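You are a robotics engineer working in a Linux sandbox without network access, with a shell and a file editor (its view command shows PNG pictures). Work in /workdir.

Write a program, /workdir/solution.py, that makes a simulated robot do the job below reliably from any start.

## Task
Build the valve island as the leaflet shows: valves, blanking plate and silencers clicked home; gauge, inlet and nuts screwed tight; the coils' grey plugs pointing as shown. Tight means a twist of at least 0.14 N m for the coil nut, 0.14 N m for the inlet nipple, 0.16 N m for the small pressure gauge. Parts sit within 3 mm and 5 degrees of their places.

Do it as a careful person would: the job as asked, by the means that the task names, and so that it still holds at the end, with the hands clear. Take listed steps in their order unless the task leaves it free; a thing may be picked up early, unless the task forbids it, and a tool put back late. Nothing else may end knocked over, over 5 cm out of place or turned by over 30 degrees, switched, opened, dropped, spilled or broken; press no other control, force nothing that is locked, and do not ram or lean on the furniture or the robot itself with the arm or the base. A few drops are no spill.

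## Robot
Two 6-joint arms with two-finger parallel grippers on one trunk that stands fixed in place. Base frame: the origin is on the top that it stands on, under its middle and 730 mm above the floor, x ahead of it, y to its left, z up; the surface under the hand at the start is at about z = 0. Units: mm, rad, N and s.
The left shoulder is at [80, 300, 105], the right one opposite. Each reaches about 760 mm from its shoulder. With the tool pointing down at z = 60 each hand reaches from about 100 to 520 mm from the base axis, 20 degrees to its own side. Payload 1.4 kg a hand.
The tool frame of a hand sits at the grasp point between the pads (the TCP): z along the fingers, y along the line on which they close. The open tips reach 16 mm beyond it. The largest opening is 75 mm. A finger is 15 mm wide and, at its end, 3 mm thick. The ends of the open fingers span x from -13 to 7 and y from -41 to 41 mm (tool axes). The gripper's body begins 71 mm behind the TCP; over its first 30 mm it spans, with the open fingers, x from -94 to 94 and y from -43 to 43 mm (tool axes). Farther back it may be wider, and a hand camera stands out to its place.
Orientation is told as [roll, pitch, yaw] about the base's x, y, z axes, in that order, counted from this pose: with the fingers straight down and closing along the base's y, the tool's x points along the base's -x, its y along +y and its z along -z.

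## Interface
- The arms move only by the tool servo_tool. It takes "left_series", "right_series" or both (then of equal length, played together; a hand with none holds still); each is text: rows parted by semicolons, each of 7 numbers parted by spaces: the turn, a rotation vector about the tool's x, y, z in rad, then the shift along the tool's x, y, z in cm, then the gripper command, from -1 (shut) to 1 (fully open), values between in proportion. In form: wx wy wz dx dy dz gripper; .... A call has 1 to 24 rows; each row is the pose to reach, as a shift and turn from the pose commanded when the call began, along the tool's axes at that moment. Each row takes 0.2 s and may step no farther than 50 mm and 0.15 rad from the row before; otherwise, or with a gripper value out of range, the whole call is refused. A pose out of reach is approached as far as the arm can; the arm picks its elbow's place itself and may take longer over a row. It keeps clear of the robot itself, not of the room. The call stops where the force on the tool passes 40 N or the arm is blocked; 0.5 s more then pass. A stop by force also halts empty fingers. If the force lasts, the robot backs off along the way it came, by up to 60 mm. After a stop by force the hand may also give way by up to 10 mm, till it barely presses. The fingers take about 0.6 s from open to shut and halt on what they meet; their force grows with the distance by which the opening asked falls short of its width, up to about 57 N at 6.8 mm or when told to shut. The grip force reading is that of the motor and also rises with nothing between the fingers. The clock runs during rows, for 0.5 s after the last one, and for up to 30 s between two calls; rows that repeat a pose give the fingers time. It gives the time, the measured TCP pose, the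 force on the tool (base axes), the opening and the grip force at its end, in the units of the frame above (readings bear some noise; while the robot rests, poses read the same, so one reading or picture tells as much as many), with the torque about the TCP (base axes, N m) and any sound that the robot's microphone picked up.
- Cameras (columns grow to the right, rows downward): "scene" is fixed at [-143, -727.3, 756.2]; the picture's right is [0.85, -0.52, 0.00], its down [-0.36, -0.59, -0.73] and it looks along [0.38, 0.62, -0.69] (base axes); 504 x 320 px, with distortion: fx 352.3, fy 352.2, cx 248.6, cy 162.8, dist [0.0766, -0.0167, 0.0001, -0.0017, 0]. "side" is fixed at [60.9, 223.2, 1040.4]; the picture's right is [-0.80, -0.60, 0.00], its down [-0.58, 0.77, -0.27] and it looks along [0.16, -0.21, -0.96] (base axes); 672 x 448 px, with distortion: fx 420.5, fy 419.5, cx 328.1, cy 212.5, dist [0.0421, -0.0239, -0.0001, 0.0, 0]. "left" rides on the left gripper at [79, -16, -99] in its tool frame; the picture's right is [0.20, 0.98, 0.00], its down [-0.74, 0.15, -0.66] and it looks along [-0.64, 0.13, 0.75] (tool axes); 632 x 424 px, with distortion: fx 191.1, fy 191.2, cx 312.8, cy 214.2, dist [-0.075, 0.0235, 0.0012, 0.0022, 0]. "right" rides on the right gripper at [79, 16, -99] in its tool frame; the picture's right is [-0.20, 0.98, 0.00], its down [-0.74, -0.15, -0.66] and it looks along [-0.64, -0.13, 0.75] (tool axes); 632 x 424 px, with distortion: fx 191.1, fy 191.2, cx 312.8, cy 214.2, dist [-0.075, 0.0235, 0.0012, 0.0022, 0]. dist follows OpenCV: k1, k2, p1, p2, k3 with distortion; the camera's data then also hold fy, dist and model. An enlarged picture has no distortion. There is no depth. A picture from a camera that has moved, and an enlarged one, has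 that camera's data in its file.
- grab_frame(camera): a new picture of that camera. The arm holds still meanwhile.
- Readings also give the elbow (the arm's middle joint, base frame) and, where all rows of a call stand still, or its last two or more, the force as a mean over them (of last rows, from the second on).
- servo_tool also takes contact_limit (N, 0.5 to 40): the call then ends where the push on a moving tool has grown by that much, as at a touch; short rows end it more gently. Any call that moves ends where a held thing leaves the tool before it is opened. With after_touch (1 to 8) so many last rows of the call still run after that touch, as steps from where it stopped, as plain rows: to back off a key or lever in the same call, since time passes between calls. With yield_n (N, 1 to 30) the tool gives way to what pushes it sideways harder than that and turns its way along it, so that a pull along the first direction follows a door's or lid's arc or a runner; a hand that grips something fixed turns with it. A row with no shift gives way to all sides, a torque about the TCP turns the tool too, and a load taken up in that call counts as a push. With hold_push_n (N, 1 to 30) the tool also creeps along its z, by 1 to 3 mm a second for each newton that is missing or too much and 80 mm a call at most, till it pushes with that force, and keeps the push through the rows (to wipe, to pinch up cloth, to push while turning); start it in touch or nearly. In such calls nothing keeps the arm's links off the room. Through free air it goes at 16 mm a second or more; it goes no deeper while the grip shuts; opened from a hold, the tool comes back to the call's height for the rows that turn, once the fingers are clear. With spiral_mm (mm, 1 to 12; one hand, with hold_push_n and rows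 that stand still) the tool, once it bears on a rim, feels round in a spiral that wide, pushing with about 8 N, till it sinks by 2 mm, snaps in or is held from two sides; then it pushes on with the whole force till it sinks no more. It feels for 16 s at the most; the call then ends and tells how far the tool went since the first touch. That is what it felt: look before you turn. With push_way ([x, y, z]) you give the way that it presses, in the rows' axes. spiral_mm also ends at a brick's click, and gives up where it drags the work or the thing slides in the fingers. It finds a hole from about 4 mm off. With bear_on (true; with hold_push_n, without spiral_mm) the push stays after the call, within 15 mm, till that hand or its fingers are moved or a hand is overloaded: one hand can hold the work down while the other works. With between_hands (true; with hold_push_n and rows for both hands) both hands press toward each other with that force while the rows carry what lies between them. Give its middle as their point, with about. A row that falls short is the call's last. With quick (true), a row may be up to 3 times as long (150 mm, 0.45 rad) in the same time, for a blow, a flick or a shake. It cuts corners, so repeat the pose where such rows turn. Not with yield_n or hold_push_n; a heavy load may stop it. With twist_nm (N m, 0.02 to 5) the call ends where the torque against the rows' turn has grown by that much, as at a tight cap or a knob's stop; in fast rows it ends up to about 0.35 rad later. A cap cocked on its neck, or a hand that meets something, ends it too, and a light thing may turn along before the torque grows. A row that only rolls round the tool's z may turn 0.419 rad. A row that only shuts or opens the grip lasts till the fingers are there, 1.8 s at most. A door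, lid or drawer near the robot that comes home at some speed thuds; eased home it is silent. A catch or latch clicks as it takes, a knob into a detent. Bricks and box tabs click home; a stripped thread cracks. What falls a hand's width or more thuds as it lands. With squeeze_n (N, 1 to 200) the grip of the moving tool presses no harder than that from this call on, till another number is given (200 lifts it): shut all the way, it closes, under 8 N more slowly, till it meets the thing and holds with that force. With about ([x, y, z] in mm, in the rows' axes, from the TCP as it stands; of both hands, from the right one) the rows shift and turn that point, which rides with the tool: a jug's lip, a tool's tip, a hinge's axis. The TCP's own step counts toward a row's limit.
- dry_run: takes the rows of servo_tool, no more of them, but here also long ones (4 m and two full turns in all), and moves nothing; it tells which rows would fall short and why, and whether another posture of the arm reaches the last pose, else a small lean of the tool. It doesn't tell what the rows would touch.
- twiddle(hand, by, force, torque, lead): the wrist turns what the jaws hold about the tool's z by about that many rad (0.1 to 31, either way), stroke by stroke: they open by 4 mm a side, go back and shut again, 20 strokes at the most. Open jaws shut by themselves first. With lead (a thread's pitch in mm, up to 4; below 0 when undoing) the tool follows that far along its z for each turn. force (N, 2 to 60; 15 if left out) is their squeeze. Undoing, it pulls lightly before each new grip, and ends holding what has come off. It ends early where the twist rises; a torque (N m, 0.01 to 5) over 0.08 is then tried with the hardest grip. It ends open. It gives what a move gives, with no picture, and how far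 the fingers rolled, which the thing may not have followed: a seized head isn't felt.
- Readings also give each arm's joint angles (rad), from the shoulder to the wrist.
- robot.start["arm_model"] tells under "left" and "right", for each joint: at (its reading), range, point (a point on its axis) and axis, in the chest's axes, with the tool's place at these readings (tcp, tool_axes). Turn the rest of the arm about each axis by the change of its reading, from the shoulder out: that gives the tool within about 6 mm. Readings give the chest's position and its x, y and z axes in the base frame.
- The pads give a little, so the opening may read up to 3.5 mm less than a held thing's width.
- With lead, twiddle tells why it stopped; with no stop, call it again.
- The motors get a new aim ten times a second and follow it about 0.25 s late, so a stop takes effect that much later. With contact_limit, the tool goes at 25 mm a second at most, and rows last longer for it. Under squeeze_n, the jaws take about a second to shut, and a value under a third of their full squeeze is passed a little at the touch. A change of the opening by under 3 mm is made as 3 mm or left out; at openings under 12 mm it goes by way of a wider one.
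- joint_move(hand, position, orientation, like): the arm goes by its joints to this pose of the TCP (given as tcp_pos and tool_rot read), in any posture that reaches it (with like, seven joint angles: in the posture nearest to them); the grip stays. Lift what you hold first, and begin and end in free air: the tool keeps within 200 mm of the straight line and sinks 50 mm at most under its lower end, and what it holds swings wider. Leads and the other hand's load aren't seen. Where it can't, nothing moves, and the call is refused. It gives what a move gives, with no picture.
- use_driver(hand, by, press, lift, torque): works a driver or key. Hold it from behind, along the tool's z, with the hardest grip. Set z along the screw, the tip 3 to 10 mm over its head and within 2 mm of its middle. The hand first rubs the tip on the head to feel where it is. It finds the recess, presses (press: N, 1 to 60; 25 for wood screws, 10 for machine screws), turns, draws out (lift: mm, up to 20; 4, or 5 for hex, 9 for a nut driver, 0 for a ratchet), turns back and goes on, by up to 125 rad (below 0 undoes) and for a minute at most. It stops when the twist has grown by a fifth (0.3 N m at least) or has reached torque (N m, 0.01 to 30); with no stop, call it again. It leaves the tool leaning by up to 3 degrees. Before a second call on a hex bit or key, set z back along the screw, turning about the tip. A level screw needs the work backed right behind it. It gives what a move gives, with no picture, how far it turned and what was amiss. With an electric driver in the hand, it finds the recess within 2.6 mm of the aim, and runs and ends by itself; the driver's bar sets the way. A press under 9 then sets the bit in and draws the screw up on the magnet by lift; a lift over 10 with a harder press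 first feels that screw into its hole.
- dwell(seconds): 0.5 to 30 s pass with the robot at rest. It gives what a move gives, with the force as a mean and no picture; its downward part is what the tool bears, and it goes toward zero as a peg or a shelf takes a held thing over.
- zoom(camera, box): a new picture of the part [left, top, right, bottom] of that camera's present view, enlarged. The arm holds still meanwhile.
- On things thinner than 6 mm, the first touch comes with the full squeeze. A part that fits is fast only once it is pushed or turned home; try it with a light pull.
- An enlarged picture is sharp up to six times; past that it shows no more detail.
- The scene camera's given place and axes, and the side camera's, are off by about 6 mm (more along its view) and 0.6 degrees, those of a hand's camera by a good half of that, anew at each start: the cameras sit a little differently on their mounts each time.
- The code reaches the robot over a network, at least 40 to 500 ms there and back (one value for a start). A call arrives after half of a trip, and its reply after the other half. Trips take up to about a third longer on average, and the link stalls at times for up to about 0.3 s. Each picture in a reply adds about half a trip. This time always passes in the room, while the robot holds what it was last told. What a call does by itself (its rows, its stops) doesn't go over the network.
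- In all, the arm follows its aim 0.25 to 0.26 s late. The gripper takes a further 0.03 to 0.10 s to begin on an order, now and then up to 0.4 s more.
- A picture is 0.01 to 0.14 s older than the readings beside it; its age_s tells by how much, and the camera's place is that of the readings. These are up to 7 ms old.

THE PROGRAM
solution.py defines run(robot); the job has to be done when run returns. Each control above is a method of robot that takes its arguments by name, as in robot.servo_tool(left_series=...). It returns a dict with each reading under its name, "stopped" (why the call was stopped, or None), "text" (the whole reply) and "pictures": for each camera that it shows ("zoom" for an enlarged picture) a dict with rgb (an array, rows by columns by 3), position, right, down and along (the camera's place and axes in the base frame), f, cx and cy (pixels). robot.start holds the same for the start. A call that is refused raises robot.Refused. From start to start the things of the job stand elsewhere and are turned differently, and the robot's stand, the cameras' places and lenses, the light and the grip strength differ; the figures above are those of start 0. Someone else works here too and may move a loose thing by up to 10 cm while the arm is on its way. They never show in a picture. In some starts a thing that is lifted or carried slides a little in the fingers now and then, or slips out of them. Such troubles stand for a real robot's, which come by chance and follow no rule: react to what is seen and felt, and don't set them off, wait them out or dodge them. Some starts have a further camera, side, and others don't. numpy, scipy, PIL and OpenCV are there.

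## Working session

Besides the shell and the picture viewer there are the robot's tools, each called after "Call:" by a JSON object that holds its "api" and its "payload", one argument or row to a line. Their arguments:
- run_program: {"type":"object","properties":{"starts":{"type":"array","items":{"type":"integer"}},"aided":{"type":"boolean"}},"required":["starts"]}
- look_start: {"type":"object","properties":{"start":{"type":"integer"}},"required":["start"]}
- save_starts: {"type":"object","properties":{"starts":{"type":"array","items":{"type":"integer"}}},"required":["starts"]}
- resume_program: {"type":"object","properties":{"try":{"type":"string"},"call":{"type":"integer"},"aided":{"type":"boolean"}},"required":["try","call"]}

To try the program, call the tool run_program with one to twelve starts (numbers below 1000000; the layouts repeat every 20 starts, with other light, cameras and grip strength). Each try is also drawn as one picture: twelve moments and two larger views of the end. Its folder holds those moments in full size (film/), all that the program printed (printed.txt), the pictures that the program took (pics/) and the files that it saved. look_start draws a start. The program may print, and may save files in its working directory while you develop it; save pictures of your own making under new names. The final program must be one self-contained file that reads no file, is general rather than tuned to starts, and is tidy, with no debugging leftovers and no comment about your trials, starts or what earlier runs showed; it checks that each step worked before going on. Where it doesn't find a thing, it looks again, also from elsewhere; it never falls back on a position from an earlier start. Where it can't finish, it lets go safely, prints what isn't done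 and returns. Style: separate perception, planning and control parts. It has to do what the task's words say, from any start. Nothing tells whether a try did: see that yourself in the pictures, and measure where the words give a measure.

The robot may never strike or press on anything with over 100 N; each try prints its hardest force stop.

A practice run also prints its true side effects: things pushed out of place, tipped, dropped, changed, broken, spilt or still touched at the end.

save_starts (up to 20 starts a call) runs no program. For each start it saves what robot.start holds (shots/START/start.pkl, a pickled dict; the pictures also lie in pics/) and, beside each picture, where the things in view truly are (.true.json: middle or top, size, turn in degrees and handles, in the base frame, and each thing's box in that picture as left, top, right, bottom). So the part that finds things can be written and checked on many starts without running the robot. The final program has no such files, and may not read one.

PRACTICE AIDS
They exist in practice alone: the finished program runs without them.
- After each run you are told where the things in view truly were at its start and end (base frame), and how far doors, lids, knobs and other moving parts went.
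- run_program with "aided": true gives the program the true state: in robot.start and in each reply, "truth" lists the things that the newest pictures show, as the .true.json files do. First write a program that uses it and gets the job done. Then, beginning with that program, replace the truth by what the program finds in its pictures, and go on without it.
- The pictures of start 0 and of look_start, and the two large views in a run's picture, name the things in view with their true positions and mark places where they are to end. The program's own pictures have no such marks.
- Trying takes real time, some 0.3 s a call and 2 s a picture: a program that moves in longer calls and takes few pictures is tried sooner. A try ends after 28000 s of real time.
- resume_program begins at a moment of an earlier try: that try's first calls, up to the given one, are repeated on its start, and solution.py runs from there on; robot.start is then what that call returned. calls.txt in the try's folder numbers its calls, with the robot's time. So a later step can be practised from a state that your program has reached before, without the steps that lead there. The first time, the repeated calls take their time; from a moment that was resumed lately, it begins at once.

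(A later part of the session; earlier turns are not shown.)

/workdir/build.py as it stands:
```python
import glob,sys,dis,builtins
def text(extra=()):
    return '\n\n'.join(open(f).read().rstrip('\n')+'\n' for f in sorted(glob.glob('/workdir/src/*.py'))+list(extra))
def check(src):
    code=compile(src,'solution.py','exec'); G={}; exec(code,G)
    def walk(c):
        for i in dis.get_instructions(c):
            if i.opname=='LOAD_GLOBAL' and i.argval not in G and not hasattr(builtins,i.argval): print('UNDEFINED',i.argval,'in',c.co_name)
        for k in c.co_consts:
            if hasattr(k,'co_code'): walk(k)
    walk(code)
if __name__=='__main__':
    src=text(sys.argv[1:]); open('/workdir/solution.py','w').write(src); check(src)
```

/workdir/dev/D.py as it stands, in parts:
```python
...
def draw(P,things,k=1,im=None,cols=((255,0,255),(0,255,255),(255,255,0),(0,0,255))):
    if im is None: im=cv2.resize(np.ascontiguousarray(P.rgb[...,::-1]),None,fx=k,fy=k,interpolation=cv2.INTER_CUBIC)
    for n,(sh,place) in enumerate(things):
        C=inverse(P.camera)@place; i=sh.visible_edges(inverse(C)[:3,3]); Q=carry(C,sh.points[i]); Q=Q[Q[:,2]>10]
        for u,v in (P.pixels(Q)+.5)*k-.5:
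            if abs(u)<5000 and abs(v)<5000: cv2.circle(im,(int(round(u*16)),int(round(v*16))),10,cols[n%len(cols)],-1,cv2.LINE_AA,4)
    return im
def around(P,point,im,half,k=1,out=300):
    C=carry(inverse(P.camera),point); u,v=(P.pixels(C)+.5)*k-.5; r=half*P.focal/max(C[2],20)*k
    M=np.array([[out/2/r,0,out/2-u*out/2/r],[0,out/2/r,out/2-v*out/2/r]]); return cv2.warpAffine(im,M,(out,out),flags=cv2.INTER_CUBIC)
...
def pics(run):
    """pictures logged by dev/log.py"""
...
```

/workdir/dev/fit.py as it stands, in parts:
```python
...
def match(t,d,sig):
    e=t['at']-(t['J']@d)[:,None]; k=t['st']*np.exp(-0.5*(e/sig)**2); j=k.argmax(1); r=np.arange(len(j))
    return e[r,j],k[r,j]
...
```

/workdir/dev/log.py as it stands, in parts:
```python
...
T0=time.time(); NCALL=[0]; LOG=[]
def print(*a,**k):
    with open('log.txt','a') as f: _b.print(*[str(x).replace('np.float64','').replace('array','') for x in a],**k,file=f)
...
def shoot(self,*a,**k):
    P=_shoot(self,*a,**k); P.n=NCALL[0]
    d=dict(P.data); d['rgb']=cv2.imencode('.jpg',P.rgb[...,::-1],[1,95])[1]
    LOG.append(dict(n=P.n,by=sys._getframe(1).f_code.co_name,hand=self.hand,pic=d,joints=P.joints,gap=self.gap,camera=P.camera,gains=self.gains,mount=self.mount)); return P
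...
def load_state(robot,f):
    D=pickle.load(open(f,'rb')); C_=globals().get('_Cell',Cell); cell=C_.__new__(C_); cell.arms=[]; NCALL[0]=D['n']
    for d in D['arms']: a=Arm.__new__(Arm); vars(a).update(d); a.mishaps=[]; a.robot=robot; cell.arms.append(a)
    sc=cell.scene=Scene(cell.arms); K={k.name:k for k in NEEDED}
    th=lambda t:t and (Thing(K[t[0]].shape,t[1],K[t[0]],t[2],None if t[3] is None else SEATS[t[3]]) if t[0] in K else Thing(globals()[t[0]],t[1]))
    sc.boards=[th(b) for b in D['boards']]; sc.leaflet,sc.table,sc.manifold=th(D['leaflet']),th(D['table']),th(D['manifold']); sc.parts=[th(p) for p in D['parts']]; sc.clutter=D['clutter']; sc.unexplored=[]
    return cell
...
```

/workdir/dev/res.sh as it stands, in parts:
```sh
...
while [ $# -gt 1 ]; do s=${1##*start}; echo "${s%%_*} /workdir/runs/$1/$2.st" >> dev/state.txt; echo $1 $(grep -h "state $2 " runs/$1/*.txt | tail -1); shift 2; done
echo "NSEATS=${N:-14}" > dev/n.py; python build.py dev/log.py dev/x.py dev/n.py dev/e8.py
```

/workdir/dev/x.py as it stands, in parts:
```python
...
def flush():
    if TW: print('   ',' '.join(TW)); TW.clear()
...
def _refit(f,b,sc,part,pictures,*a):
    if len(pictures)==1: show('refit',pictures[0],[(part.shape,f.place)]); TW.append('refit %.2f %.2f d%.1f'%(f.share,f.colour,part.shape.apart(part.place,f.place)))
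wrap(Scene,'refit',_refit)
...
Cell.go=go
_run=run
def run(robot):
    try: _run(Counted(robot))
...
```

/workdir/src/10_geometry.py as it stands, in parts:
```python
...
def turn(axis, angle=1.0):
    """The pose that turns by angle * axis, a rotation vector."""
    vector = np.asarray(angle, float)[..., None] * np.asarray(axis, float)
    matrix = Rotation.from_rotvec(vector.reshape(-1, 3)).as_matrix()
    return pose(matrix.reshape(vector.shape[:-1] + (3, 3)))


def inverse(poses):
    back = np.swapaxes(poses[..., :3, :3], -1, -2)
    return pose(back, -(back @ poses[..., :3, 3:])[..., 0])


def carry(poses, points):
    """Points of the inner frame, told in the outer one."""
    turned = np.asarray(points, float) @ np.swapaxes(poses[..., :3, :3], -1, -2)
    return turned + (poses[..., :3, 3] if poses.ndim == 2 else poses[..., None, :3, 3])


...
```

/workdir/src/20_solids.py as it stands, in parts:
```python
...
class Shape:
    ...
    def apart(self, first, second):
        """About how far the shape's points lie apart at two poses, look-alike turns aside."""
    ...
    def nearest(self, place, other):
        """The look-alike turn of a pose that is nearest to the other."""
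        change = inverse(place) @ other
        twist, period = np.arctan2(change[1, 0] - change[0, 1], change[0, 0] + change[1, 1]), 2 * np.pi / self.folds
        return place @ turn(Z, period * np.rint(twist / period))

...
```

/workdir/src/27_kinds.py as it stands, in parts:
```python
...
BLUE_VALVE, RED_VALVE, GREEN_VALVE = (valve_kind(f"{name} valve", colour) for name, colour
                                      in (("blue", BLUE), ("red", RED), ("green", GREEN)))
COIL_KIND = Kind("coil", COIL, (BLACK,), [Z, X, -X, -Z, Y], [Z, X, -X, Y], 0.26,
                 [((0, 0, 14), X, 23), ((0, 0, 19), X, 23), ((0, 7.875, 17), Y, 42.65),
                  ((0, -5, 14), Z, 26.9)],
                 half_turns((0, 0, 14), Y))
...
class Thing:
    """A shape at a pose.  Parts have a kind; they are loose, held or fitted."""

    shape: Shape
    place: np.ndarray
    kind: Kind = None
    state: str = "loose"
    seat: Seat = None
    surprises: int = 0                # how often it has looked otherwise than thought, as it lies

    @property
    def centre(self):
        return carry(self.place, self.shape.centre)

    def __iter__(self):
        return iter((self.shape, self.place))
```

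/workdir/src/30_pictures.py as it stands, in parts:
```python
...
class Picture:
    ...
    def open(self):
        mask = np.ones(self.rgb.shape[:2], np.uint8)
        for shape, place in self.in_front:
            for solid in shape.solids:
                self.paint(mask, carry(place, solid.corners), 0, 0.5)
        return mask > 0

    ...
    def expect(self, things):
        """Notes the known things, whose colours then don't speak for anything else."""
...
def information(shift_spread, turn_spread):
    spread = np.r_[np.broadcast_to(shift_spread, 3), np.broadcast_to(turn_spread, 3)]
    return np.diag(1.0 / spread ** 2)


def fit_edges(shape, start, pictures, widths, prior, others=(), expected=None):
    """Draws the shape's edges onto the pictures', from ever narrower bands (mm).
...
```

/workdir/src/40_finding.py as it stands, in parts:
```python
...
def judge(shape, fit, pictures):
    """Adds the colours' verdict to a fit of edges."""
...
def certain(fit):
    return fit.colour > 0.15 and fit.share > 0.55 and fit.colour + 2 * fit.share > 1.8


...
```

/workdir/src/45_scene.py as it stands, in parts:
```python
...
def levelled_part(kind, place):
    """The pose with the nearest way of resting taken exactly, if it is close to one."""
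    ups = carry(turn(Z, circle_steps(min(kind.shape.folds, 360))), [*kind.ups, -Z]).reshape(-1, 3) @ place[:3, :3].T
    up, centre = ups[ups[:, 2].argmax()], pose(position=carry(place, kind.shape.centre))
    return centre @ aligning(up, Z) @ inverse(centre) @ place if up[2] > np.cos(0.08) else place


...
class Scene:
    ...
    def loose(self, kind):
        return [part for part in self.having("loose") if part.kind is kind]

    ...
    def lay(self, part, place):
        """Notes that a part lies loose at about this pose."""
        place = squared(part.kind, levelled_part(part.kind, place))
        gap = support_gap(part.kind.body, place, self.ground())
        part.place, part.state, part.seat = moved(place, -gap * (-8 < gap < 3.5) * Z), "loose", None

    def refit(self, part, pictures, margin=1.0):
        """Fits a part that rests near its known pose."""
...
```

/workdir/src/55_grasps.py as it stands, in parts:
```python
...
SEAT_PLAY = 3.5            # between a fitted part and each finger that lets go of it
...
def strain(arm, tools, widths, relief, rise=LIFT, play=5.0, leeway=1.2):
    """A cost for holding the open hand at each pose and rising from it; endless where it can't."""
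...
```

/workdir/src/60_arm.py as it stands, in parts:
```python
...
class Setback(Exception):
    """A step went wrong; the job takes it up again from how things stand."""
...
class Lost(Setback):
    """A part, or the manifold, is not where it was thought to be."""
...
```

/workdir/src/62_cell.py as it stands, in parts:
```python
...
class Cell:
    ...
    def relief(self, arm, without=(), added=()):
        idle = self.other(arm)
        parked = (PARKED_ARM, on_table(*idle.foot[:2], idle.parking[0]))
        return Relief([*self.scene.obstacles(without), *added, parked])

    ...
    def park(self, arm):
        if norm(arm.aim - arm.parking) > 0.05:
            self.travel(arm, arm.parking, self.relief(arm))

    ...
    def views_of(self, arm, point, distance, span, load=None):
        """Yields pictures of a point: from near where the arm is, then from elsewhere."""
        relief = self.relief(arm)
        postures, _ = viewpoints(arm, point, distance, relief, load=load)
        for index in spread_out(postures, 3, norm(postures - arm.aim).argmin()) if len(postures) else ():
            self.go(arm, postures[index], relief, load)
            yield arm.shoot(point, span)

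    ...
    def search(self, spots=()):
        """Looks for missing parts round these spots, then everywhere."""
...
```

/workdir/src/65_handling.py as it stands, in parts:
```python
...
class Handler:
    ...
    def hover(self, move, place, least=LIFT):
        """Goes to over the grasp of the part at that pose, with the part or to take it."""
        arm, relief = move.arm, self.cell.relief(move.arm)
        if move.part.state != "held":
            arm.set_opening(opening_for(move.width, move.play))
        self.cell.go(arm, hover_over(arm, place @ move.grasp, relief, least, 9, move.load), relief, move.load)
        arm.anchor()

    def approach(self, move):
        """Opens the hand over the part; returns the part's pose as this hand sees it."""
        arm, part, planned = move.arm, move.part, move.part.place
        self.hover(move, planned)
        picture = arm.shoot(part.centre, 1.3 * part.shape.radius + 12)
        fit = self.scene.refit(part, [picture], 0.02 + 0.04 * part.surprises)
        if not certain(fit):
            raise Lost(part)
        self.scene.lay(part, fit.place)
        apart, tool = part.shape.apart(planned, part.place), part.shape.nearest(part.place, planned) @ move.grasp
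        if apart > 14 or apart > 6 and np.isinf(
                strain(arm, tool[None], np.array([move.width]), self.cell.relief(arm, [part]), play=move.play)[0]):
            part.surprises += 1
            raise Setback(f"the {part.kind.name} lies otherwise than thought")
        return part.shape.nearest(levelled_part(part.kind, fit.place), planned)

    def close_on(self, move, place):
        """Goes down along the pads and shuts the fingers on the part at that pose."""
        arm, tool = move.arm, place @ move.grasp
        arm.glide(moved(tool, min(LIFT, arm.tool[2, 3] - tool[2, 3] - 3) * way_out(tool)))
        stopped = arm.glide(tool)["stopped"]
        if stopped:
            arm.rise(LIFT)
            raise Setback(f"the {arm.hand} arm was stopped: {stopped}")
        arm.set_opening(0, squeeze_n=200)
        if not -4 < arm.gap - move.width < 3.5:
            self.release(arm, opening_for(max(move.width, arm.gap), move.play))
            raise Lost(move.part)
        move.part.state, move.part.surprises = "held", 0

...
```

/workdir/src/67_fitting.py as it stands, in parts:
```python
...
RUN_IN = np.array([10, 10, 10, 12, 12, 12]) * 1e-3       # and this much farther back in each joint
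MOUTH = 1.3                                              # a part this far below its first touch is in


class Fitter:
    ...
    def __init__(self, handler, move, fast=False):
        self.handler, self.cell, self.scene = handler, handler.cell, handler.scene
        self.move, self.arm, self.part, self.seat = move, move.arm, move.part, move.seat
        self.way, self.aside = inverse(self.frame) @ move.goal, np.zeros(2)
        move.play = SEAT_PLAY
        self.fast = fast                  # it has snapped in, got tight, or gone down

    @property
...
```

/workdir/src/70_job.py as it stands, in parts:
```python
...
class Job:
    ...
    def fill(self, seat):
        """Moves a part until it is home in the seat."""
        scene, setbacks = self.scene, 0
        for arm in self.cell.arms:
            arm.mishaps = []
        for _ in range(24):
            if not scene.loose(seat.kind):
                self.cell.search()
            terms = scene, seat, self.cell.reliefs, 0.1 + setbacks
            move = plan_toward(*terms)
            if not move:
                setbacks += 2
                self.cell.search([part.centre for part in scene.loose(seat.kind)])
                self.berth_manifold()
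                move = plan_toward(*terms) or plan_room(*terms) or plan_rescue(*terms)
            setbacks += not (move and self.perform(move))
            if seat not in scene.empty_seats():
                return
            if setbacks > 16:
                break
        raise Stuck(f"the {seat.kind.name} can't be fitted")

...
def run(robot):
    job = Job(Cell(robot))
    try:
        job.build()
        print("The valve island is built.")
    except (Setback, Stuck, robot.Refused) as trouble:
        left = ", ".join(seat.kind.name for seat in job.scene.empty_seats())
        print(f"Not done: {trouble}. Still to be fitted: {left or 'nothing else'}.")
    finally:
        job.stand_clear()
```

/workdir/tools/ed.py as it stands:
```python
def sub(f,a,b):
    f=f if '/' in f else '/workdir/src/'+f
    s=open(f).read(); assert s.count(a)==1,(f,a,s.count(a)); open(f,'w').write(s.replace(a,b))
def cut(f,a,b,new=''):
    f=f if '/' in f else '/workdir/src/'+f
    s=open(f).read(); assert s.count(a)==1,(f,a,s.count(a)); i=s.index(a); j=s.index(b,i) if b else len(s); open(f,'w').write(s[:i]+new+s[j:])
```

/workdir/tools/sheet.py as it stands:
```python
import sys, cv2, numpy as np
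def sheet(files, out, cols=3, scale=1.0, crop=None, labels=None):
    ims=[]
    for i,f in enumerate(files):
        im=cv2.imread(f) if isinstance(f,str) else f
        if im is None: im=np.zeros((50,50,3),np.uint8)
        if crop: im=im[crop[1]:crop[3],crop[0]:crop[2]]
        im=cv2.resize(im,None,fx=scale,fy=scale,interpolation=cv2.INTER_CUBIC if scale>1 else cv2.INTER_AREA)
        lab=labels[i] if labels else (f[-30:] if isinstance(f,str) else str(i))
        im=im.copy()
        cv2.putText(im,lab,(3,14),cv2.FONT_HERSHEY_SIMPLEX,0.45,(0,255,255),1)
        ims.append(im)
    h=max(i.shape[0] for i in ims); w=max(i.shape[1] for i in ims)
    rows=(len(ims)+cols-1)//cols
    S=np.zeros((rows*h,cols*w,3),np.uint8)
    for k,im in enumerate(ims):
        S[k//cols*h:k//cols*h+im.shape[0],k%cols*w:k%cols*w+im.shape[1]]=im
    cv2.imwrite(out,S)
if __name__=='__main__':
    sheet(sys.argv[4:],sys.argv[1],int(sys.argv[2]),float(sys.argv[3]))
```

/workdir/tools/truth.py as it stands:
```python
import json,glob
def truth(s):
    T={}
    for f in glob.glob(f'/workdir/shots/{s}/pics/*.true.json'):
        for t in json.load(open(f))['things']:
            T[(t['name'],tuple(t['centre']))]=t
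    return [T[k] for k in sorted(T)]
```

```bash
cd /workdir && grep -l "manifold is not" runs/0[2-4]*/log.txt; PYTHONPATH=tools python - <<'E'
from ed import *
sub('src/67_fitting.py','''MOUTH = 1.3                                              # a part this far below its first touch is in
''','''MOUTH = 1.3                                              # a part this far below its first touch is in
NUT_DRAG = 0.02                                          # a coil is set this far ahead of its nut's drag
''')
sub('src/67_fitting.py','''        self.way, self.aside = inverse(self.frame) @ move.goal, np.zeros(2)
        move.play = SEAT_PLAY
        self.fast = fast                  # it has snapped in, got tight, or gone down
''','''        self.way = turn(Z, NUT_DRAG * (self.part.kind is COIL_KIND)) @ inverse(self.frame) @ move.goal
        self.aside = np.zeros(2)          # by which the strokes aim off, to land right
        self.fast = fast                  # it has snapped in, got tight, or gone down
        move.play = SEAT_PLAY
''')
sub('src/70_job.py','''        for arm in self.cell.arms:
            with suppress(Setback):
                self.cell.park(arm)
''','''        for _, arm in product(range(3), self.cell.arms):
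            with suppress(Setback):
                self.cell.park(arm)
''')
sub('src/70_job.py','''    except (Setback, Stuck, robot.Refused) as trouble:''','''    except Exception as trouble:''')
sub('dev/x.py','''_run=run
''','''_build=Job.build
def build(self):
    try: _build(self)
    except Exception as e:
        import traceback; flush()
        if not isinstance(e,(Setback,Stuck)): print(traceback.format_exc()[-900:])
        raise
Job.build=build
_run=run
''')
E
cat > dev/sum.py <<'E'
"""short digest of the logs of a run: only what is unusual"""
import sys,glob,re
for d in sorted(glob.glob('/workdir/runs/%s_start*'%sys.argv[1])):
    T=re.sub(r'<\d+ head[^>]*> ?','',open(d+'/log.txt').read())
    T=re.sub(r'<<(\d+) stopped in row \d+ \(\w+ hand\): the held thing left[^>]*>>',r'LEFT',T)
    T=re.sub(r'<<(\d+) the \w+ tool went[^>]*>>|<<\d+ >>','',T)
    T=re.sub(r'the \w+ arm was stopped: stopped in row \d+ \(\w+ hand\): the held thing left.*','slip',T)
    L=T.split('\n'); print('==',d.split('/')[-1], sum(' stage ' in l for l in L),'stagings',sum(l.startswith('slid') for l in L),'slides'); head=''; out=[]; yaws=[]; last=None
    def say(s):
        global last
        if head!=last: out.append('\n '+head[:22].strip()+':'); last=head
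        out.append(s)
    for l in L:
        if re.match(r'\[\d+ t',l): head=re.sub(r' t\d+\]',']',l); continue
        n=len(re.findall(r'\(-?\d',l))
        if l.startswith('    '):
            l=re.sub(r'(\d\.\d:-?\d+ ?|LEFT ){3,}',lambda m:'%dx%s '%(len(m[0].split()),m[0].split()[-1]),l).strip()
            if re.search(r'FEEL|ISLAND 0\.[0-4]|stop|thud|crack|HELD 0\.[0-3]|gap.*gap|seated.*seated|DRIFT|REFUSED|<<',l) or n>7 or '-a' in sys.argv: say('{'+l[:int(sys.argv[2]) if sys.argv[2:] and sys.argv[2].isdigit() else 300]+'}')
        elif re.match(r'check coil seated [^a-y]*yaw[-\d.]+$',l): yaws.append(l.split('yaw')[1])
        elif l.startswith(('slid','   found','  GO FAILED slip')) or not l.strip(): pass
        elif l.startswith(('END','The valve')): out.append('\n '*l.startswith('The')+l+(' yaws '+' '.join(yaws))*l.startswith('END'))
        elif l.startswith('  searched'): say('S'+('!'+l.split('missing')[1])*('missing []' not in l))
        else: say(re.sub(r'^[a-z ]+: (the [a-z ]+ (is|lies) )?','',l.strip())[:200]+';')
    print(' '.join(out).lstrip('\n'))
E
python dev/sum.py 040 | tail -32; python build.py dev/log.py dev/x.py
```

```text
runs/025_start37/log.txt
== 040_start81 11 stagings 2 slides
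 : MISS green valve [320.0, 215.0, 43.0] 0; FALSE green valve [318.17 211.74   3.95]; 
 [166] gauge r SEAT c2: slip; S 
 [311] inlet nipple r s: slip; S 
 [643] green valve r st: otherwise than thought; 
 [671] coil l SEAT c3 w: not where it was; S 
 [717] coil l SEAT c4 w: {refit 0.77 0.93 d1.5 gap43.7 (-0.3 0.4 44.3) (1.8 -0.6 26.6) (1.4 -0.4 13.3) (0.9 0.5 10.9) (1.2 0.4 10.0) (1.0 0.2 8.9) (0.9 0.4 8.0) (1.9 0.7 0.9) seated 0.77 0.83 z0.1 yaw1.0} 
 The valve island is built. END 1162 t 1481 cpu 175 mb 457 yaws 0.5 -2.4 -1.8
== 040_start82 7 stagings 2 slides
 [271] inlet nipple r S: not where it was; S 
 [396] silencer r SEAT: {refit 0.83 0.80 d2.4 gap13.7 (2.1 -1.2 31.6) (-0.0 0.0 13.4) (-0.6 -0.0 13.9)   FEEL (0.5 0.1 4.2) p8 (0.5 -0.1 3.8) <423 heard: snap> p15 seated 0.79 0.02 z1.8 yaw-0.0} 
 [501] red valve l stag: slip; S 
 The valve island is built. END 1004 t 1292 cpu 145 mb 457 yaws 0.3 -0.6 -0.6
== 040_start83 8 stagings 1 slides
 : TILT solenoid coil [423.0, 392.0, 23.0] 0 175; 
 [397] silencer l SEAT: not where it was; S 
 [481] blue valve r sta: slip; S 
 [506] blue valve l sta: {DRIFT4.1 refit 0.74 0.91 d2.8 gap57.7} 
 [709] coil l stage [39: otherwise than thought; 
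 The valve island is built. END 1149 t 1633 cpu 158 mb 456 yaws -0.6 -1.8 -0.9
== 040_start84 7 stagings 1 slides
 [225] inlet nipple r s: not where it was; S 
 [662] coil l SEAT c3 w: not where it was; S 
 The valve island is built. END 1193 t 1739 cpu 149 mb 502 yaws -1.6 0.1 -1.9
== 040_start85 13 stagings 1 slides
 [436] silencer l SEAT: not where it was; S 
 [543] red valve r stag: otherwise than thought; 
 [548] red valve l stag: otherwise than thought; 
 [553] red valve r stag: otherwise than thought; 
 [558] red valve r stag: otherwise than thought; 
 [562] red valve l stag: otherwise than thought; 
 The valve island is built. END 1028 t 1298 cpu 173 mb 525 yaws -0.6 -0.1 -0.2
```

```bash
cd /workdir && grep -n "red valve" -A1 runs/040_start85/log.txt | cut -c1-170 | grep -v "^--" | head -40; ls runs/040_start85/s | awk '$1>"0540" && $1<"0580"'; python tools/sheet.py /tmp/a.png 3 0.6 $(ls runs/040_start85/s/05[4-7]*refit*)
```

```text
27:[521 t604] red valve l stage [337. 120.  12.] c14 w58 [7. 8.] [221. 395.  21.]
28-    refit 0.79 0.99 d1.7 gap57.7
29:[543 t630] red valve r stage [ 230. -130.   -0.] c9 w58 [45. 38.] [320. 120.  12.]
30:red valve: the red valve lies otherwise than thought
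31-    refit 0.81 0.60 d121.9
32:[548 t644] red valve l stage [ 280. -103.   12.] c13 w58 [15. 15.] [323. 125.  17.]
33:red valve: the red valve lies otherwise than thought
34-    refit 0.79 0.94 d117.0
35:[553 t655] red valve r stage [ 230. -130.   -0.] c12 w58 [52. 38.] [322. 120.  12.]
36:red valve: the red valve lies otherwise than thought
37-    refit 0.80 0.44 d119.5
38:[558 t667] red valve r stage [ 460. -447.   12.] c14 w58 [15. 15.] [323. 125.  18.]
39:red valve: the red valve lies otherwise than thought
40-    refit 0.79 0.99 d152.5
41:[562 t678] red valve l stage [ 150. -120.   -0.] c11 w58 [45. 30.] [322. 123.  17.]
42:red valve: the red valve lies otherwise than thought
43-    refit 0.78 0.94 d5.9
44:[567 t690] red valve r stage [150. -70.  -0.] c14 w9 [22. 53.] [322. 119.  12.]
45-    refit 0.80 0.95 d8.3 gap7.8
46:[588 t707] red valve r SEAT c2 w58 [8. 8.] [150. -70.  17.]
47-    refit 0.84 0.91 d5.1 gap57.7 (2.3 0.3 17.6) (-0.5 -0.1 5.4) p8 (-0.3 -0.0 5.1) p15 (-0.1 0.0 3.9) <608 heard: snap> p21 seated 0.87 0.66 z0.1 yaw-0.3
0548_refit.jpg
0553_refit.jpg
0558_refit.jpg
0562_refit.jpg
0567_refit.jpg
0572_refit.jpg
```

View /tmp/a.png

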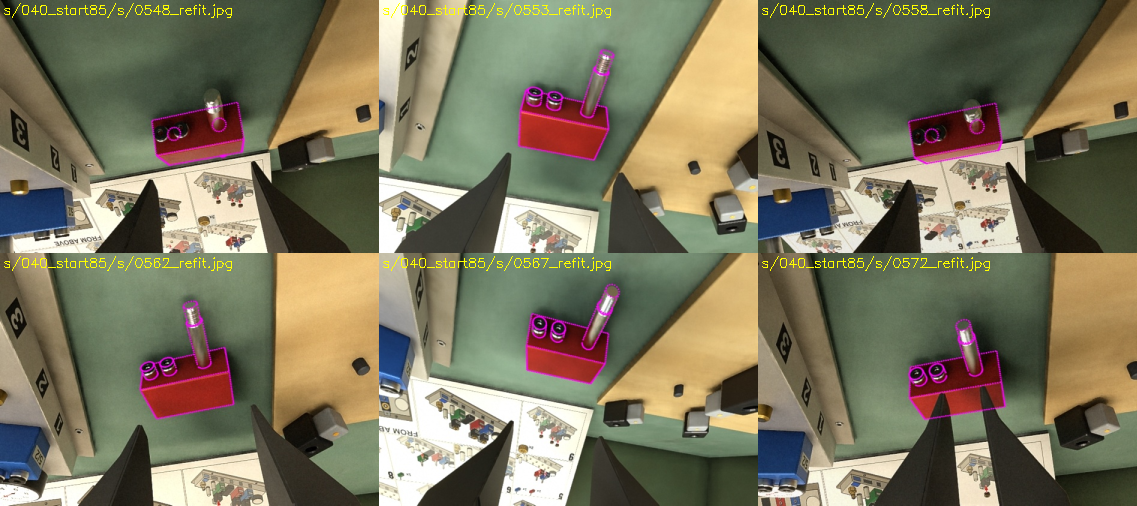

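```bash
cd /workdir && cat src/40_finding.py
```

```text
# ======================================================================================
# Perception: finding the table, the boards, the leaflet and the manifold
# ======================================================================================

def grid_of(*axes):
    return np.stack(np.meshgrid(*axes, indexing="ij"), -1)


@cache
def haloed(shape, width=20):
    """The shape's big pieces with a strip of bare table round them."""
    (x0, y0, _), (x1, y1, _) = shape.corners.min(0) - width, shape.corners.max(0) + width
    return Shape([solid for solid in shape.solids if solid.radius > 15]
                 + [prism(TABLE, rectangle(x0, x1, y0, y1), -1, 0)], spacing=100)


def find_flat(shape, seeds, pictures, turns=(0,)):
    """The best fit of a big thing that stands on the table near one of the seeds."""
    def lifted(places):
        return shape.radius * ((places[:, 2, 3] / 15) ** 2 + (tilt_of(places) / 0.06) ** 2)

    rounds = [(80, 2, 1), (20, 24, 1), (6, 60, 0.5), (3, 100, 0.25)]
    places, _ = climb(haloed(shape), seeds, pictures, rounds, np.repeat([10, 0.06], 3), lifted)
    fits = [fit_edges(shape, place @ turn(Z, angle), pictures, (10, 6, 3, 1.5, 0.7), information(30, 0.1))
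            for place in places for angle in turns]
    return max(fits, key=lambda fit: fit.matched - EDGE_CHANCE * fit.length)


def seeds_on_table(xs, ys, yaws):
    return on_table(*grid_of(xs, ys, yaws).reshape(-1, 3).T)


def find_manifold(picture, near=None, shape=MANIFOLD):
    """Anywhere between the arms, or near where it is thought to be."""
    if near is None:
        seeds = seeds_on_table(np.arange(170, 431, 30), np.arange(-190, 131, 30), circle_steps(20)[:10])
        fit = find_flat(shape, seeds, [picture], (0, np.pi))
    else:
        fit = fit_edges(shape, near, [picture], (6, 3, 1.5, 0.7), information(30, 0.1))
        if fit.share < 0.7:
            seeds = near @ as_pose(RANDOM.normal(size=(100, 6)) * [15, 15, 5, 0.02, 0.02, 0.05])
            fit = max(fit, find_flat(shape, seeds, [picture]), key=lambda fit: fit.share)
    if fit.share < 0.75:
        fits = [fit_edges(shape, fit.place @ shift(x, 0, 0), [picture], (6, 3, 1.5, 0.7), information(30, 0.1))
                for x in np.arange(-84, 85, 14)]
        fit = max(fit, *fits, key=lambda fit: fit.matched - 0.5 * fit.length)
    return fit_edges(shape, fit.place, [picture], (0.7, 0.4), information(30, 0.1))


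def levelled(place):
    return on_table(*place[:2, 3], yaw_of(place))


def find_board(side, pictures):
    seeds = seeds_on_table(np.arange(220, 441, 30), side * np.arange(160, 501, 30), (-0.2, 0, 0.2))
    fits = {shape: find_flat(shape, seeds, pictures) for shape in (VALVE_BOARD, FITTINGS_BOARD)}
    shape = max(fits, key=lambda shape: fits[shape].matched - 0.5 * fits[shape].length)
    return Thing(shape, levelled(fits[shape].place)) if fits[shape].share > 0.5 else None


def find_leaflet(pictures):
    seeds = seeds_on_table(np.arange(380, 621, 30), np.arange(-240, 201, 40), (-0.15, 0, 0.15))
    fit = find_flat(LEAFLET, seeds, pictures)
    return Thing(LEAFLET, levelled(fit.place)) if fit.share > 0.45 else None


def find_table(boards, pictures):
    """The table's pose, told by the middle of its far edge; the boards lie about its middle."""
    x, y, _ = np.mean([board.place[:3, 3] for board in boards], 0)
    start, prior = shift(x + TABLE_DEPTH / 2 - 10, y + 20, 0), information([20, 20, 2], [0.003, 0.003, 0.01])
    fits = [fit_edges(TABLE_TOP, start @ shift(0, aside, 0), pictures, (12, 8, 4, 3), prior, expected=start)
            for aside in (-20, 0, 20)]
    return Thing(TABLE_TOP, levelled(max(fits, key=lambda fit: fit.share).place))


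# ======================================================================================
# Perception: finding the parts
# ======================================================================================

def best_views(pictures, point, radius, count, others=()):
    """Sharp pictures of a point from unlike sides."""
    around = point + radius * np.r_[np.eye(3), -np.eye(3)[:2], np.zeros((1, 3))]
    sights, worth = np.array([unit(picture.camera[:3, 3] - point) for picture in pictures]), []
    for picture in pictures:
        local = carry(inverse(picture.camera), around)
        _, seen = picture.evidence(local, np.full(len(around), STEEL))
        for shape, place in others:
            back = inverse(place)
            seen &= ~shape.hides(carry(back, around), carry(back, picture.camera[:3, 3]), -3)
        worth.append((seen.mean() > 0.6) * seen.mean() ** 2 * picture.focal / norm(local[-1]))
    worth, chosen = np.array(worth), []
    while len(chosen) < count and worth.max() > 0:
        chosen.append(worth.argmax())
        worth = worth * np.minimum(norm(sights - sights[chosen[-1]]) / 0.6, 1)
    return [pictures[index] for index in chosen]


def support_gap(shape, places, ground):
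    """How far the shape floats above the ground; below 0 when it sinks in."""
    points = carry(places, shape.outline)
    return (points[..., 2] - ground.height(points)).min(-1)


def judge(shape, fit, pictures):
    """Adds the colours' verdict to a fit of edges."""
    distances = [norm(picture.camera[:3, 3] - carry(fit.place, shape.centre)) for picture in pictures]
    right, seen = np.sum([colour_support(shape, fit.place[None], picture, distance)
                          for picture, distance in zip(pictures, distances)], 0)[:, 0]
    fit.colour = right / max(seen, 1.0)
    fit.score = (right + 10 * (fit.matched - EDGE_CHANCE * fit.length)) / len(pictures)
    return fit


def fit_part(kind, starts, pictures, others=(), widths=(2.5, 1.3, 0.7), margin=0.0):
    """The best fit from these poses; or a look-alike turn of it that is better by this margin."""
    def fit(start, bands):
        found = fit_edges(kind.shape, start, pictures, bands, information(5, 0.15), others)
        return judge(kind.shape, found, pictures)

    best = max((fit(start, widths) for start in starts), key=lambda fit: fit.score)
    if kind.twins and margin < 1:
        best, *twins = (fit(best.place @ twin, (1.3, *widths[-1:] * 2)) for twin in [np.eye(4), *kind.twins])
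        best = max(best, *twins, key=lambda fit: fit.score - margin * abs(fit.score) * (fit is not best))
    return best


@cache
def attitudes(kind, rest=None):
    """Unlike turns about the kind's centre: those of one way of resting, or else any."""
    period = 2 * np.pi / min(kind.shape.folds, 12)
    ups = [up for up in sphere_points(26 * min(kind.shape.folds, 3))
           if np.arctan2(up[1], up[0]) % (2 * np.pi) < period] if rest is None else [kind.ups[rest]]
    turns = turn(Z, circle_steps(12)) @ np.array([aligning(up, Z) for up in ups])[:, None]
    turns = turns.reshape(-1, 4, 4) @ inverse(shift(*kind.shape.centre))
    return turns[kind.shape.unlike(turns, 0.2 * kind.shape.radius, 400)]


def search_part(kind, spot, pictures, ground, others=()):
    """The best fit of a kind, at rest or leaning, that lies about a spot of the table."""
    def dropped(turns):
        places = moved(turns, [*spot[:2], 0])
        return moved(places, -support_gap(shape, places, ground)[:, None] * Z)

    def unlikely(places):
        return shape.radius * np.clip(np.abs(support_gap(shape, places, ground)) - 3, 0, 12)

    shape, reach = kind.shape, 2 + kind.shape.radius / 10
    searches = [climb(shape, dropped(attitudes(kind, rest)), pictures,
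                      [(6, 24, 1.6), (3, 30, 0.8), (1, 50, 0.3)], np.array([reach, reach, 1, 0, 0, 0.15]), unlikely)
                for rest in range(len(kind.ups))]
    searches.append(climb(shape, dropped(attitudes(kind)), pictures,
                          [(30, 8, 1.6), (10, 24, 1), (5, 50, 0.6), (3, 60, 0.3)], np.repeat([reach, 0.15], 3), unlikely))
    places, scores = map(np.concatenate, zip(*searches))
    if scores.max() < 0.25 * shape.looks[2].mean():
        return Fit(places[0])
    return fit_part(kind, places[scores > 0.6 * scores.max()], pictures, others)


def believable(fit):
    return fit.colour > 0.3 and fit.share > 0.42 and fit.colour + 2 * fit.share > 1.55


def certain(fit):
    return fit.colour > 0.15 and fit.share > 0.55 and fit.colour + 2 * fit.share > 1.8


class ColourMap:
    """For each cell of the table: how much the pictures speak for each material above it."""

    CELL = 4.0

    def __init__(self, pictures, ground, low, high):
        self.cells = grid_of(*[np.arange(a, b, self.CELL) for a, b in zip(low, high)], [0.0])[:, :, 0]
        self.cells[..., 2] = ground.height(self.cells)
        self.levels = {height: self.gather(pictures, height) for height in (4, 10, 24)}

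    def gather(self, pictures, height):
        points = (self.cells + height * Z).reshape(-1, 3)
        sums, counts = np.zeros((STEEL, len(points))), np.zeros(len(points))
        for picture in pictures:
            local = carry(inverse(picture.camera), points)
            inside = np.flatnonzero(picture.holds(picture.pixels(local)) & (local[:, 2] > 20))
            odds, seen = picture.evidence(local[inside], np.arange(STEEL)[:, None])
            sums[:, inside] += odds
            counts[inside] += seen
        self.views = counts.reshape(self.cells.shape[:2])
        return (sums / np.maximum(counts, 1.5)).reshape(STEEL, *self.cells.shape[:2])

    def peaks(self, materials, count):
        """The spots where these materials show most."""
        odds = np.max([cv2.GaussianBlur(self.levels[height][material], (0, 0), 1.2)
                       for height in (10, 24) for material in materials], 0)
        odds = cv2.GaussianBlur(odds, (0, 0), 1.0) - 9 * (self.cells[..., 2] > 95)
        tops = (odds == cv2.dilate(odds, np.ones((7, 7)))) & (odds > -0.35)
        return self.cells[tops][np.argsort(-odds[tops])[:count]]

    def clutter(self):
        """The cells that show neither table nor board."""
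        bare = self.levels[4][[TABLE, WOOD]].max(0)
        return self.cells[(bare < -0.1) & np.isin(self.cells[..., 2].round(), (0, BOARD_TOP))]


def overlap(first, second):
    """The share of the smaller thing that lies within the other."""
    small, big = sorted((first, second), key=lambda thing: thing.shape.radius)
    if norm(small.centre - big.centre) > small.shape.radius + big.shape.radius:
        return 0.0
    points = small.shape.centre + 0.7 * (small.shape.outline - small.shape.centre)
    return (big.shape.depth(carry(inverse(big.place) @ small.place, points)) > -1).mean()


def find_parts(wanted, pictures, colours, ground, known):
    """The best fits for the wanted {kind: number} that keep out of the known things."""
    found = []
    for kind, number in wanted.items():
        for spot in colours.peaks(kind.colours, 2 * number + 2 + 8 * (BLACK in kind.colours)):
            taken = [thing for thing, fit in found if fit.share > 0.6 and fit.colour > 0.65]
            if any(thing.shape.depth(carry(inverse(thing.place), [spot + 10 * Z]))[0] > 0
                   for thing in [*known, *taken] if thing.kind or thing.shape is FOOT_PLATE):
                continue
            near = [thing for thing in [*known, *taken] if norm(thing.centre - spot) < thing.shape.radius + 60]
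            views = best_views(pictures, spot + 12 * Z, 12, 4, near)
            fit = views and search_part(kind, spot, views, ground, near)
            if fit and believable(fit):
                found.append((Thing(kind.shape, fit.place, kind), fit))
    chosen = []
    for thing, fit in sorted(found, key=lambda pair: -pair[1].score * pair[1].share ** 2):
        if (sum(other.kind is thing.kind for other in chosen) < wanted[thing.kind]
                and all(overlap(thing, other) < 0.2 for other in [*known, *chosen] if other.kind)):
            chosen.append(thing)
    return chosen
```

```bash
cd /workdir && sed -n '/^def pics/,$p' dev/D.py; sed -n '/^def state/,/^$/p' dev/pt.py | head -20; sed -n '/^def colour_support/,/^def /p' src/30_pictures.py; cat dev/S.py
```

```text
def pics(run):
    """pictures logged by dev/log.py"""
    L=pickle.load(open(f'/workdir/runs/{run}/pics.pkl','rb'))
    class Lazy(dict):
        def __missing__(l,k):
            d=dict(l['pic']); d['rgb']=np.ascontiguousarray(cv2.imdecode(d['rgb'],1)[...,::-1]); P=Picture(d,l['camera'],l['gains'])
            P.in_front=[(hand_in_view(round(l['gap'],1)),inverse(l['mount']))]; P.n=l['n']; P.joints=l['joints']; l['P']=P; return P
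    return [Lazy(l) for l in L]
def state(f):
    cell=load_state(None,sorted(glob.glob(f'runs/*_start{f}/a.st'))[-1] if f.isdigit() else f); sc=cell.scene
    for p in sc.having('loose'): sc.lay(p,p.place)
    return cell
if __name__=='__main__':
  for f in sys.argv[1:]:
    cell=state(f); sc=cell.scene; t0=time.time(); J=Job(cell); out=[]
    def perform(m):
        out.append('%s%s%.0f'%(m.part.kind.name.split()[-1][:3],m.arm.hand[0].upper() if m.seat else '-'+m.arm.hand[0],m.cost)); sc.lay(m.part,m.rest)
        if m.seat: m.part.state='fitted'; m.part.seat=m.seat; m.part.place=m.rest
        return True
    def slide(s): sc.move_manifold(s.path[-1]); out.append('slide%s(%.0f %.0f %.0f)'%(s.arm.hand[0],*s.path[-1][:2,3],np.degrees(yaw_of(s.path[-1]))))
    J.perform=perform; J.handler.slide_manifold=slide; cell.search=lambda *a:out.append('SEARCH'); cell.explore=J.straighten_coils=lambda:0
    try: J.build()
    except Stuck as e: out.append('STUCK '+str(e)); save_state(cell,f'/tmp/f_{f[-3:]}_{SEATS.index(sc.empty_seats()[0])}')
    print(f,' '.join(out),'t%.0f'%(time.time()-t0))
def colour_support(shape, places, picture, distance):
    """For each pose: the area (mm^2 at that distance) with the right colours, and all that is seen."""
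    points, materials, areas = shape.looks
    local = inverse(picture.camera) @ places
    eyes = inverse(local)[:, :3, 3] - shape.centre
    sight = (eyes @ shape.SIGHTS.T).argmax(1)
    odds, seen = picture.evidence(carry(local, points[sight]), materials[sight])
    area = areas[sight] * (distance / norm(eyes)) ** 2
    return odds.mean(1) * area, (seen & (materials[sight] != STEEL)).mean(1) * area


class EdgeMatch:
    """The edges of a shape at a pose beside those of a picture, linear in a change of pose."""

    def __init__(self, shape, place, picture, width, others):
        local = inverse(picture.camera) @ place
        shown = shape.visible_edges(inverse(local)[:3, 3])
        points = carry(local, shape.points[shown])
        seen = (points[:, 2] > 20) & picture.holds(picture.pixels(points), 2)
        nearby = [(other, inverse(picture.camera) @ at) for other, at in others]
        for other, at in picture.in_front + nearby:
            back = inverse(at)
            seen[seen] = ~other.hides(carry(back, points[seen]), back[:3, 3], 0.7)
        self.shown, points = shown[seen], points[seen]
        self.length = 0.0
        if len(points) < 4:
            return
        pixels, scale = picture.pixels(points), picture.focal / points[:, 2]
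        ahead = points + 0.01 * shape.tangents[self.shown] @ local[:3, :3].T
        along = (picture.pixels(ahead) - pixels) / 0.01
        normals = unit(along)[:, ::-1] * [-1, 1]
        self.weights = shape.lengths[self.shown] * np.clip(norm(along) / scale, 0, 1)
        self.length = self.weights.sum()
        self.width = max(1.0, width * np.median(scale))
        self.offsets, self.clarity = picture.edges_across(pixels, normals, 2.5 * self.width)
        slant = -(normals * points[:, :2]).sum(1) / points[:, 2]
        self.pull = np.c_[normals, slant] * scale[:, None] @ local[:3, :3]
        self.rates = np.c_[self.pull, np.cross(shape.points[self.shown], self.pull)]

    def after(self, step):
        """Each point's distance from its best edge, and the match with it."""
        errors = self.offsets - (self.rates @ step)[:, None]
        match = self.clarity * np.exp(-0.5 * (errors / self.width) ** 2)
        best = np.arange(len(match)), match.argmax(1)
        return errors[best], match[best]

    def equations(self, step):
        errors, match = self.after(step)
        weighted = self.rates.T * (match * self.weights / (4 * self.width ** 2))
        return weighted @ self.rates, weighted @ errors, match @ self.weights


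@dataclass
class Fit:
    place: np.ndarray
    matched: float = 0.0                     # mm of the model's edges that the pictures show
    length: float = 0.0                      # mm that they should show
    information: np.ndarray = None
    slack: list = field(default_factory=list)
    colour: float = 0.0                      # from -1 to 1: how well the colours agree
    score: float = 0.0                       # all evidence for it, in mm^2

    @property
    def share(self):
        return self.matched / max(self.length, 1e-6)


def information(shift_spread, turn_spread):
import glob as _g
for _f in sorted(_g.glob('/workdir/src/*.py')): exec(compile(open(_f).read(),_f,'exec'),globals())
np.set_printoptions(precision=3,suppress=True,linewidth=170)
```

```bash
cd /workdir && cat > dev/t8.py <<'E'
from D import *
exec(open('/workdir/dev/log.py').read().replace("def print(*a,**k):","def _pr(*a,**k):"))
cell=load_state(None,'/workdir/runs/040_start85/m543.st'); sc=cell.scene
L={l['n']:l for l in pics('040_start85')}
part=sc.loose(RED_VALVE)[0]
for n in (548,553,558,562):
    P=L[n]['P']; near=sc.around(part.centre,80,[part]); P.expect(near)
    f=sc.refit(part,[P],1.0); print(n,'plain %.2f %.2f sc %.0f m %.0f l %.0f'%(f.share,f.colour,f.score,f.matched,f.length), carry(f.place,part.shape.centre).round(1))
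    for tw in part.kind.twins:
        g=judge(part.shape,fit_edges(part.shape,f.place@tw,[P],(1.3,.4,.4),information(5,.15),near),[P]); print('    twin %.2f %.2f sc %.0f m %.0f l %.0f'%(g.share,g.colour,g.score,g.matched,g.length))
    if n==548: cv2.imwrite('/tmp/a.png',around(P,part.centre,draw(P,[(part.shape,f.place)],2),50,2,700))
for ns in ((548,558),(548,553),(548,553,558)):
    f=sc.refit(part,[L[n]['P'] for n in ns],0.); print(ns,'%.2f %.2f'%(f.share,f.colour),part.shape.apart(f.place,part.place))
E
cd dev && python t8.py
```

```text
548 plain 0.70 0.55 sc 2460 m 294 l 420 [318.5 125.5  18. ]
    twin 0.77 0.60 sc 2369 m 236 l 306
    twin 0.78 0.54 sc 2359 m 238 l 307
    twin 0.58 0.42 sc 1635 m 245 l 422
553 plain 0.78 0.93 sc 3684 m 339 l 437 [322.3 119.9  11.8]
    twin 0.67 0.81 sc 2881 m 235 l 351
    twin 0.67 0.68 sc 2543 m 233 l 351
    twin 0.54 0.89 sc 2671 m 236 l 434
558 plain 0.75 0.64 sc 2547 m 299 l 400 [319.  125.2  17.6]
    twin 0.81 0.36 sc 1995 m 235 l 291
    twin 0.81 0.43 sc 2048 m 235 l 291
    twin 0.66 0.22 sc 1609 m 268 l 405
562 plain 0.79 0.99 sc 3779 m 338 l 430 [321.9 123.3  16.9]
    twin 0.69 0.81 sc 2940 m 237 l 342
    twin 0.69 0.85 sc 3049 m 234 l 340
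    twin 0.55 0.79 sc 2452 m 238 l 435
(548, 558) 0.75 0.63 7.719577624811273
(548, 553) 0.59 0.71 5.566498551762494
(548, 553, 558) 0.60 0.66 6.897985798879273
```

View /tmp/a.png

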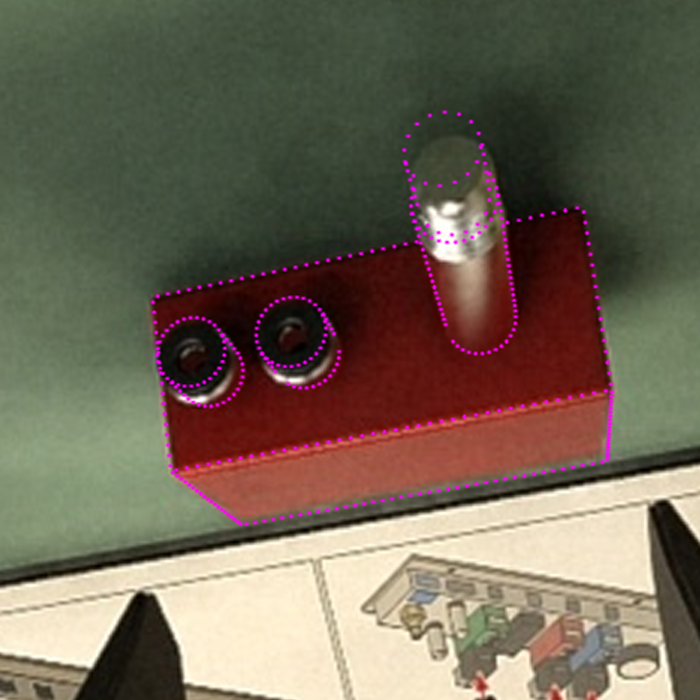

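```bash
cd /workdir && PYTHONPATH=tools python - <<'E'
from ed import *
cut('src/65_handling.py','    def approach(self, move):','    def close_on(self','''    def look_closely(self, arm, part):
        """The part's pose as this hand sees it; a look-alike turn has to show from several sides."""
        span = 1.3 * part.shape.radius + 12
        picture = arm.shoot(part.centre, span)
        fit = self.scene.refit(part, [picture], 1.0 if part.confirmed else 0.02)
        if not certain(fit):
            raise Lost(part)
        if part.shape.apart(part.place, fit.place) < 20:
            return fit.place
        self.scene.lay(part, fit.place)
        pictures = [picture, *self.cell.views_of(arm, part.centre, 170, span)]
        self.scene.lay(part, self.scene.refit(part, pictures, 0.0).place)
        part.confirmed = True
        raise Setback(f"the {part.kind.name} lies otherwise than thought")

    def approach(self, move):
        """Opens the hand over the part; returns the pose at which to take it."""
        arm, part, planned = move.arm, move.part, move.part.place
        self.hover(move, planned)
        seen = self.look_closely(arm, part)
        self.scene.lay(part, seen)
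        apart, tool = part.shape.apart(planned, part.place), part.shape.nearest(part.place, planned) @ move.grasp
        if apart > 14 or apart > 6 and np.isinf(
                strain(arm, tool[None], np.array([move.width]), self.cell.relief(arm, [part]), play=move.play)[0]):
            raise Setback(f"the grasp doesn't suit the {part.kind.name} as it lies")
        return part.shape.nearest(levelled_part(part.kind, seen), planned)

''')
sub('src/65_handling.py','move.part.state, move.part.surprises = "held", 0','move.part.state, move.part.confirmed = "held", False')
sub('src/27_kinds.py','    surprises: int = 0                # how often it has looked otherwise than thought, as it lies','    confirmed: bool = False           # close views have told it from its look-alike turns')
E
grep -n surprises src/*.py; python build.py dev/log.py dev/x.py
```

```text
(no output)
```

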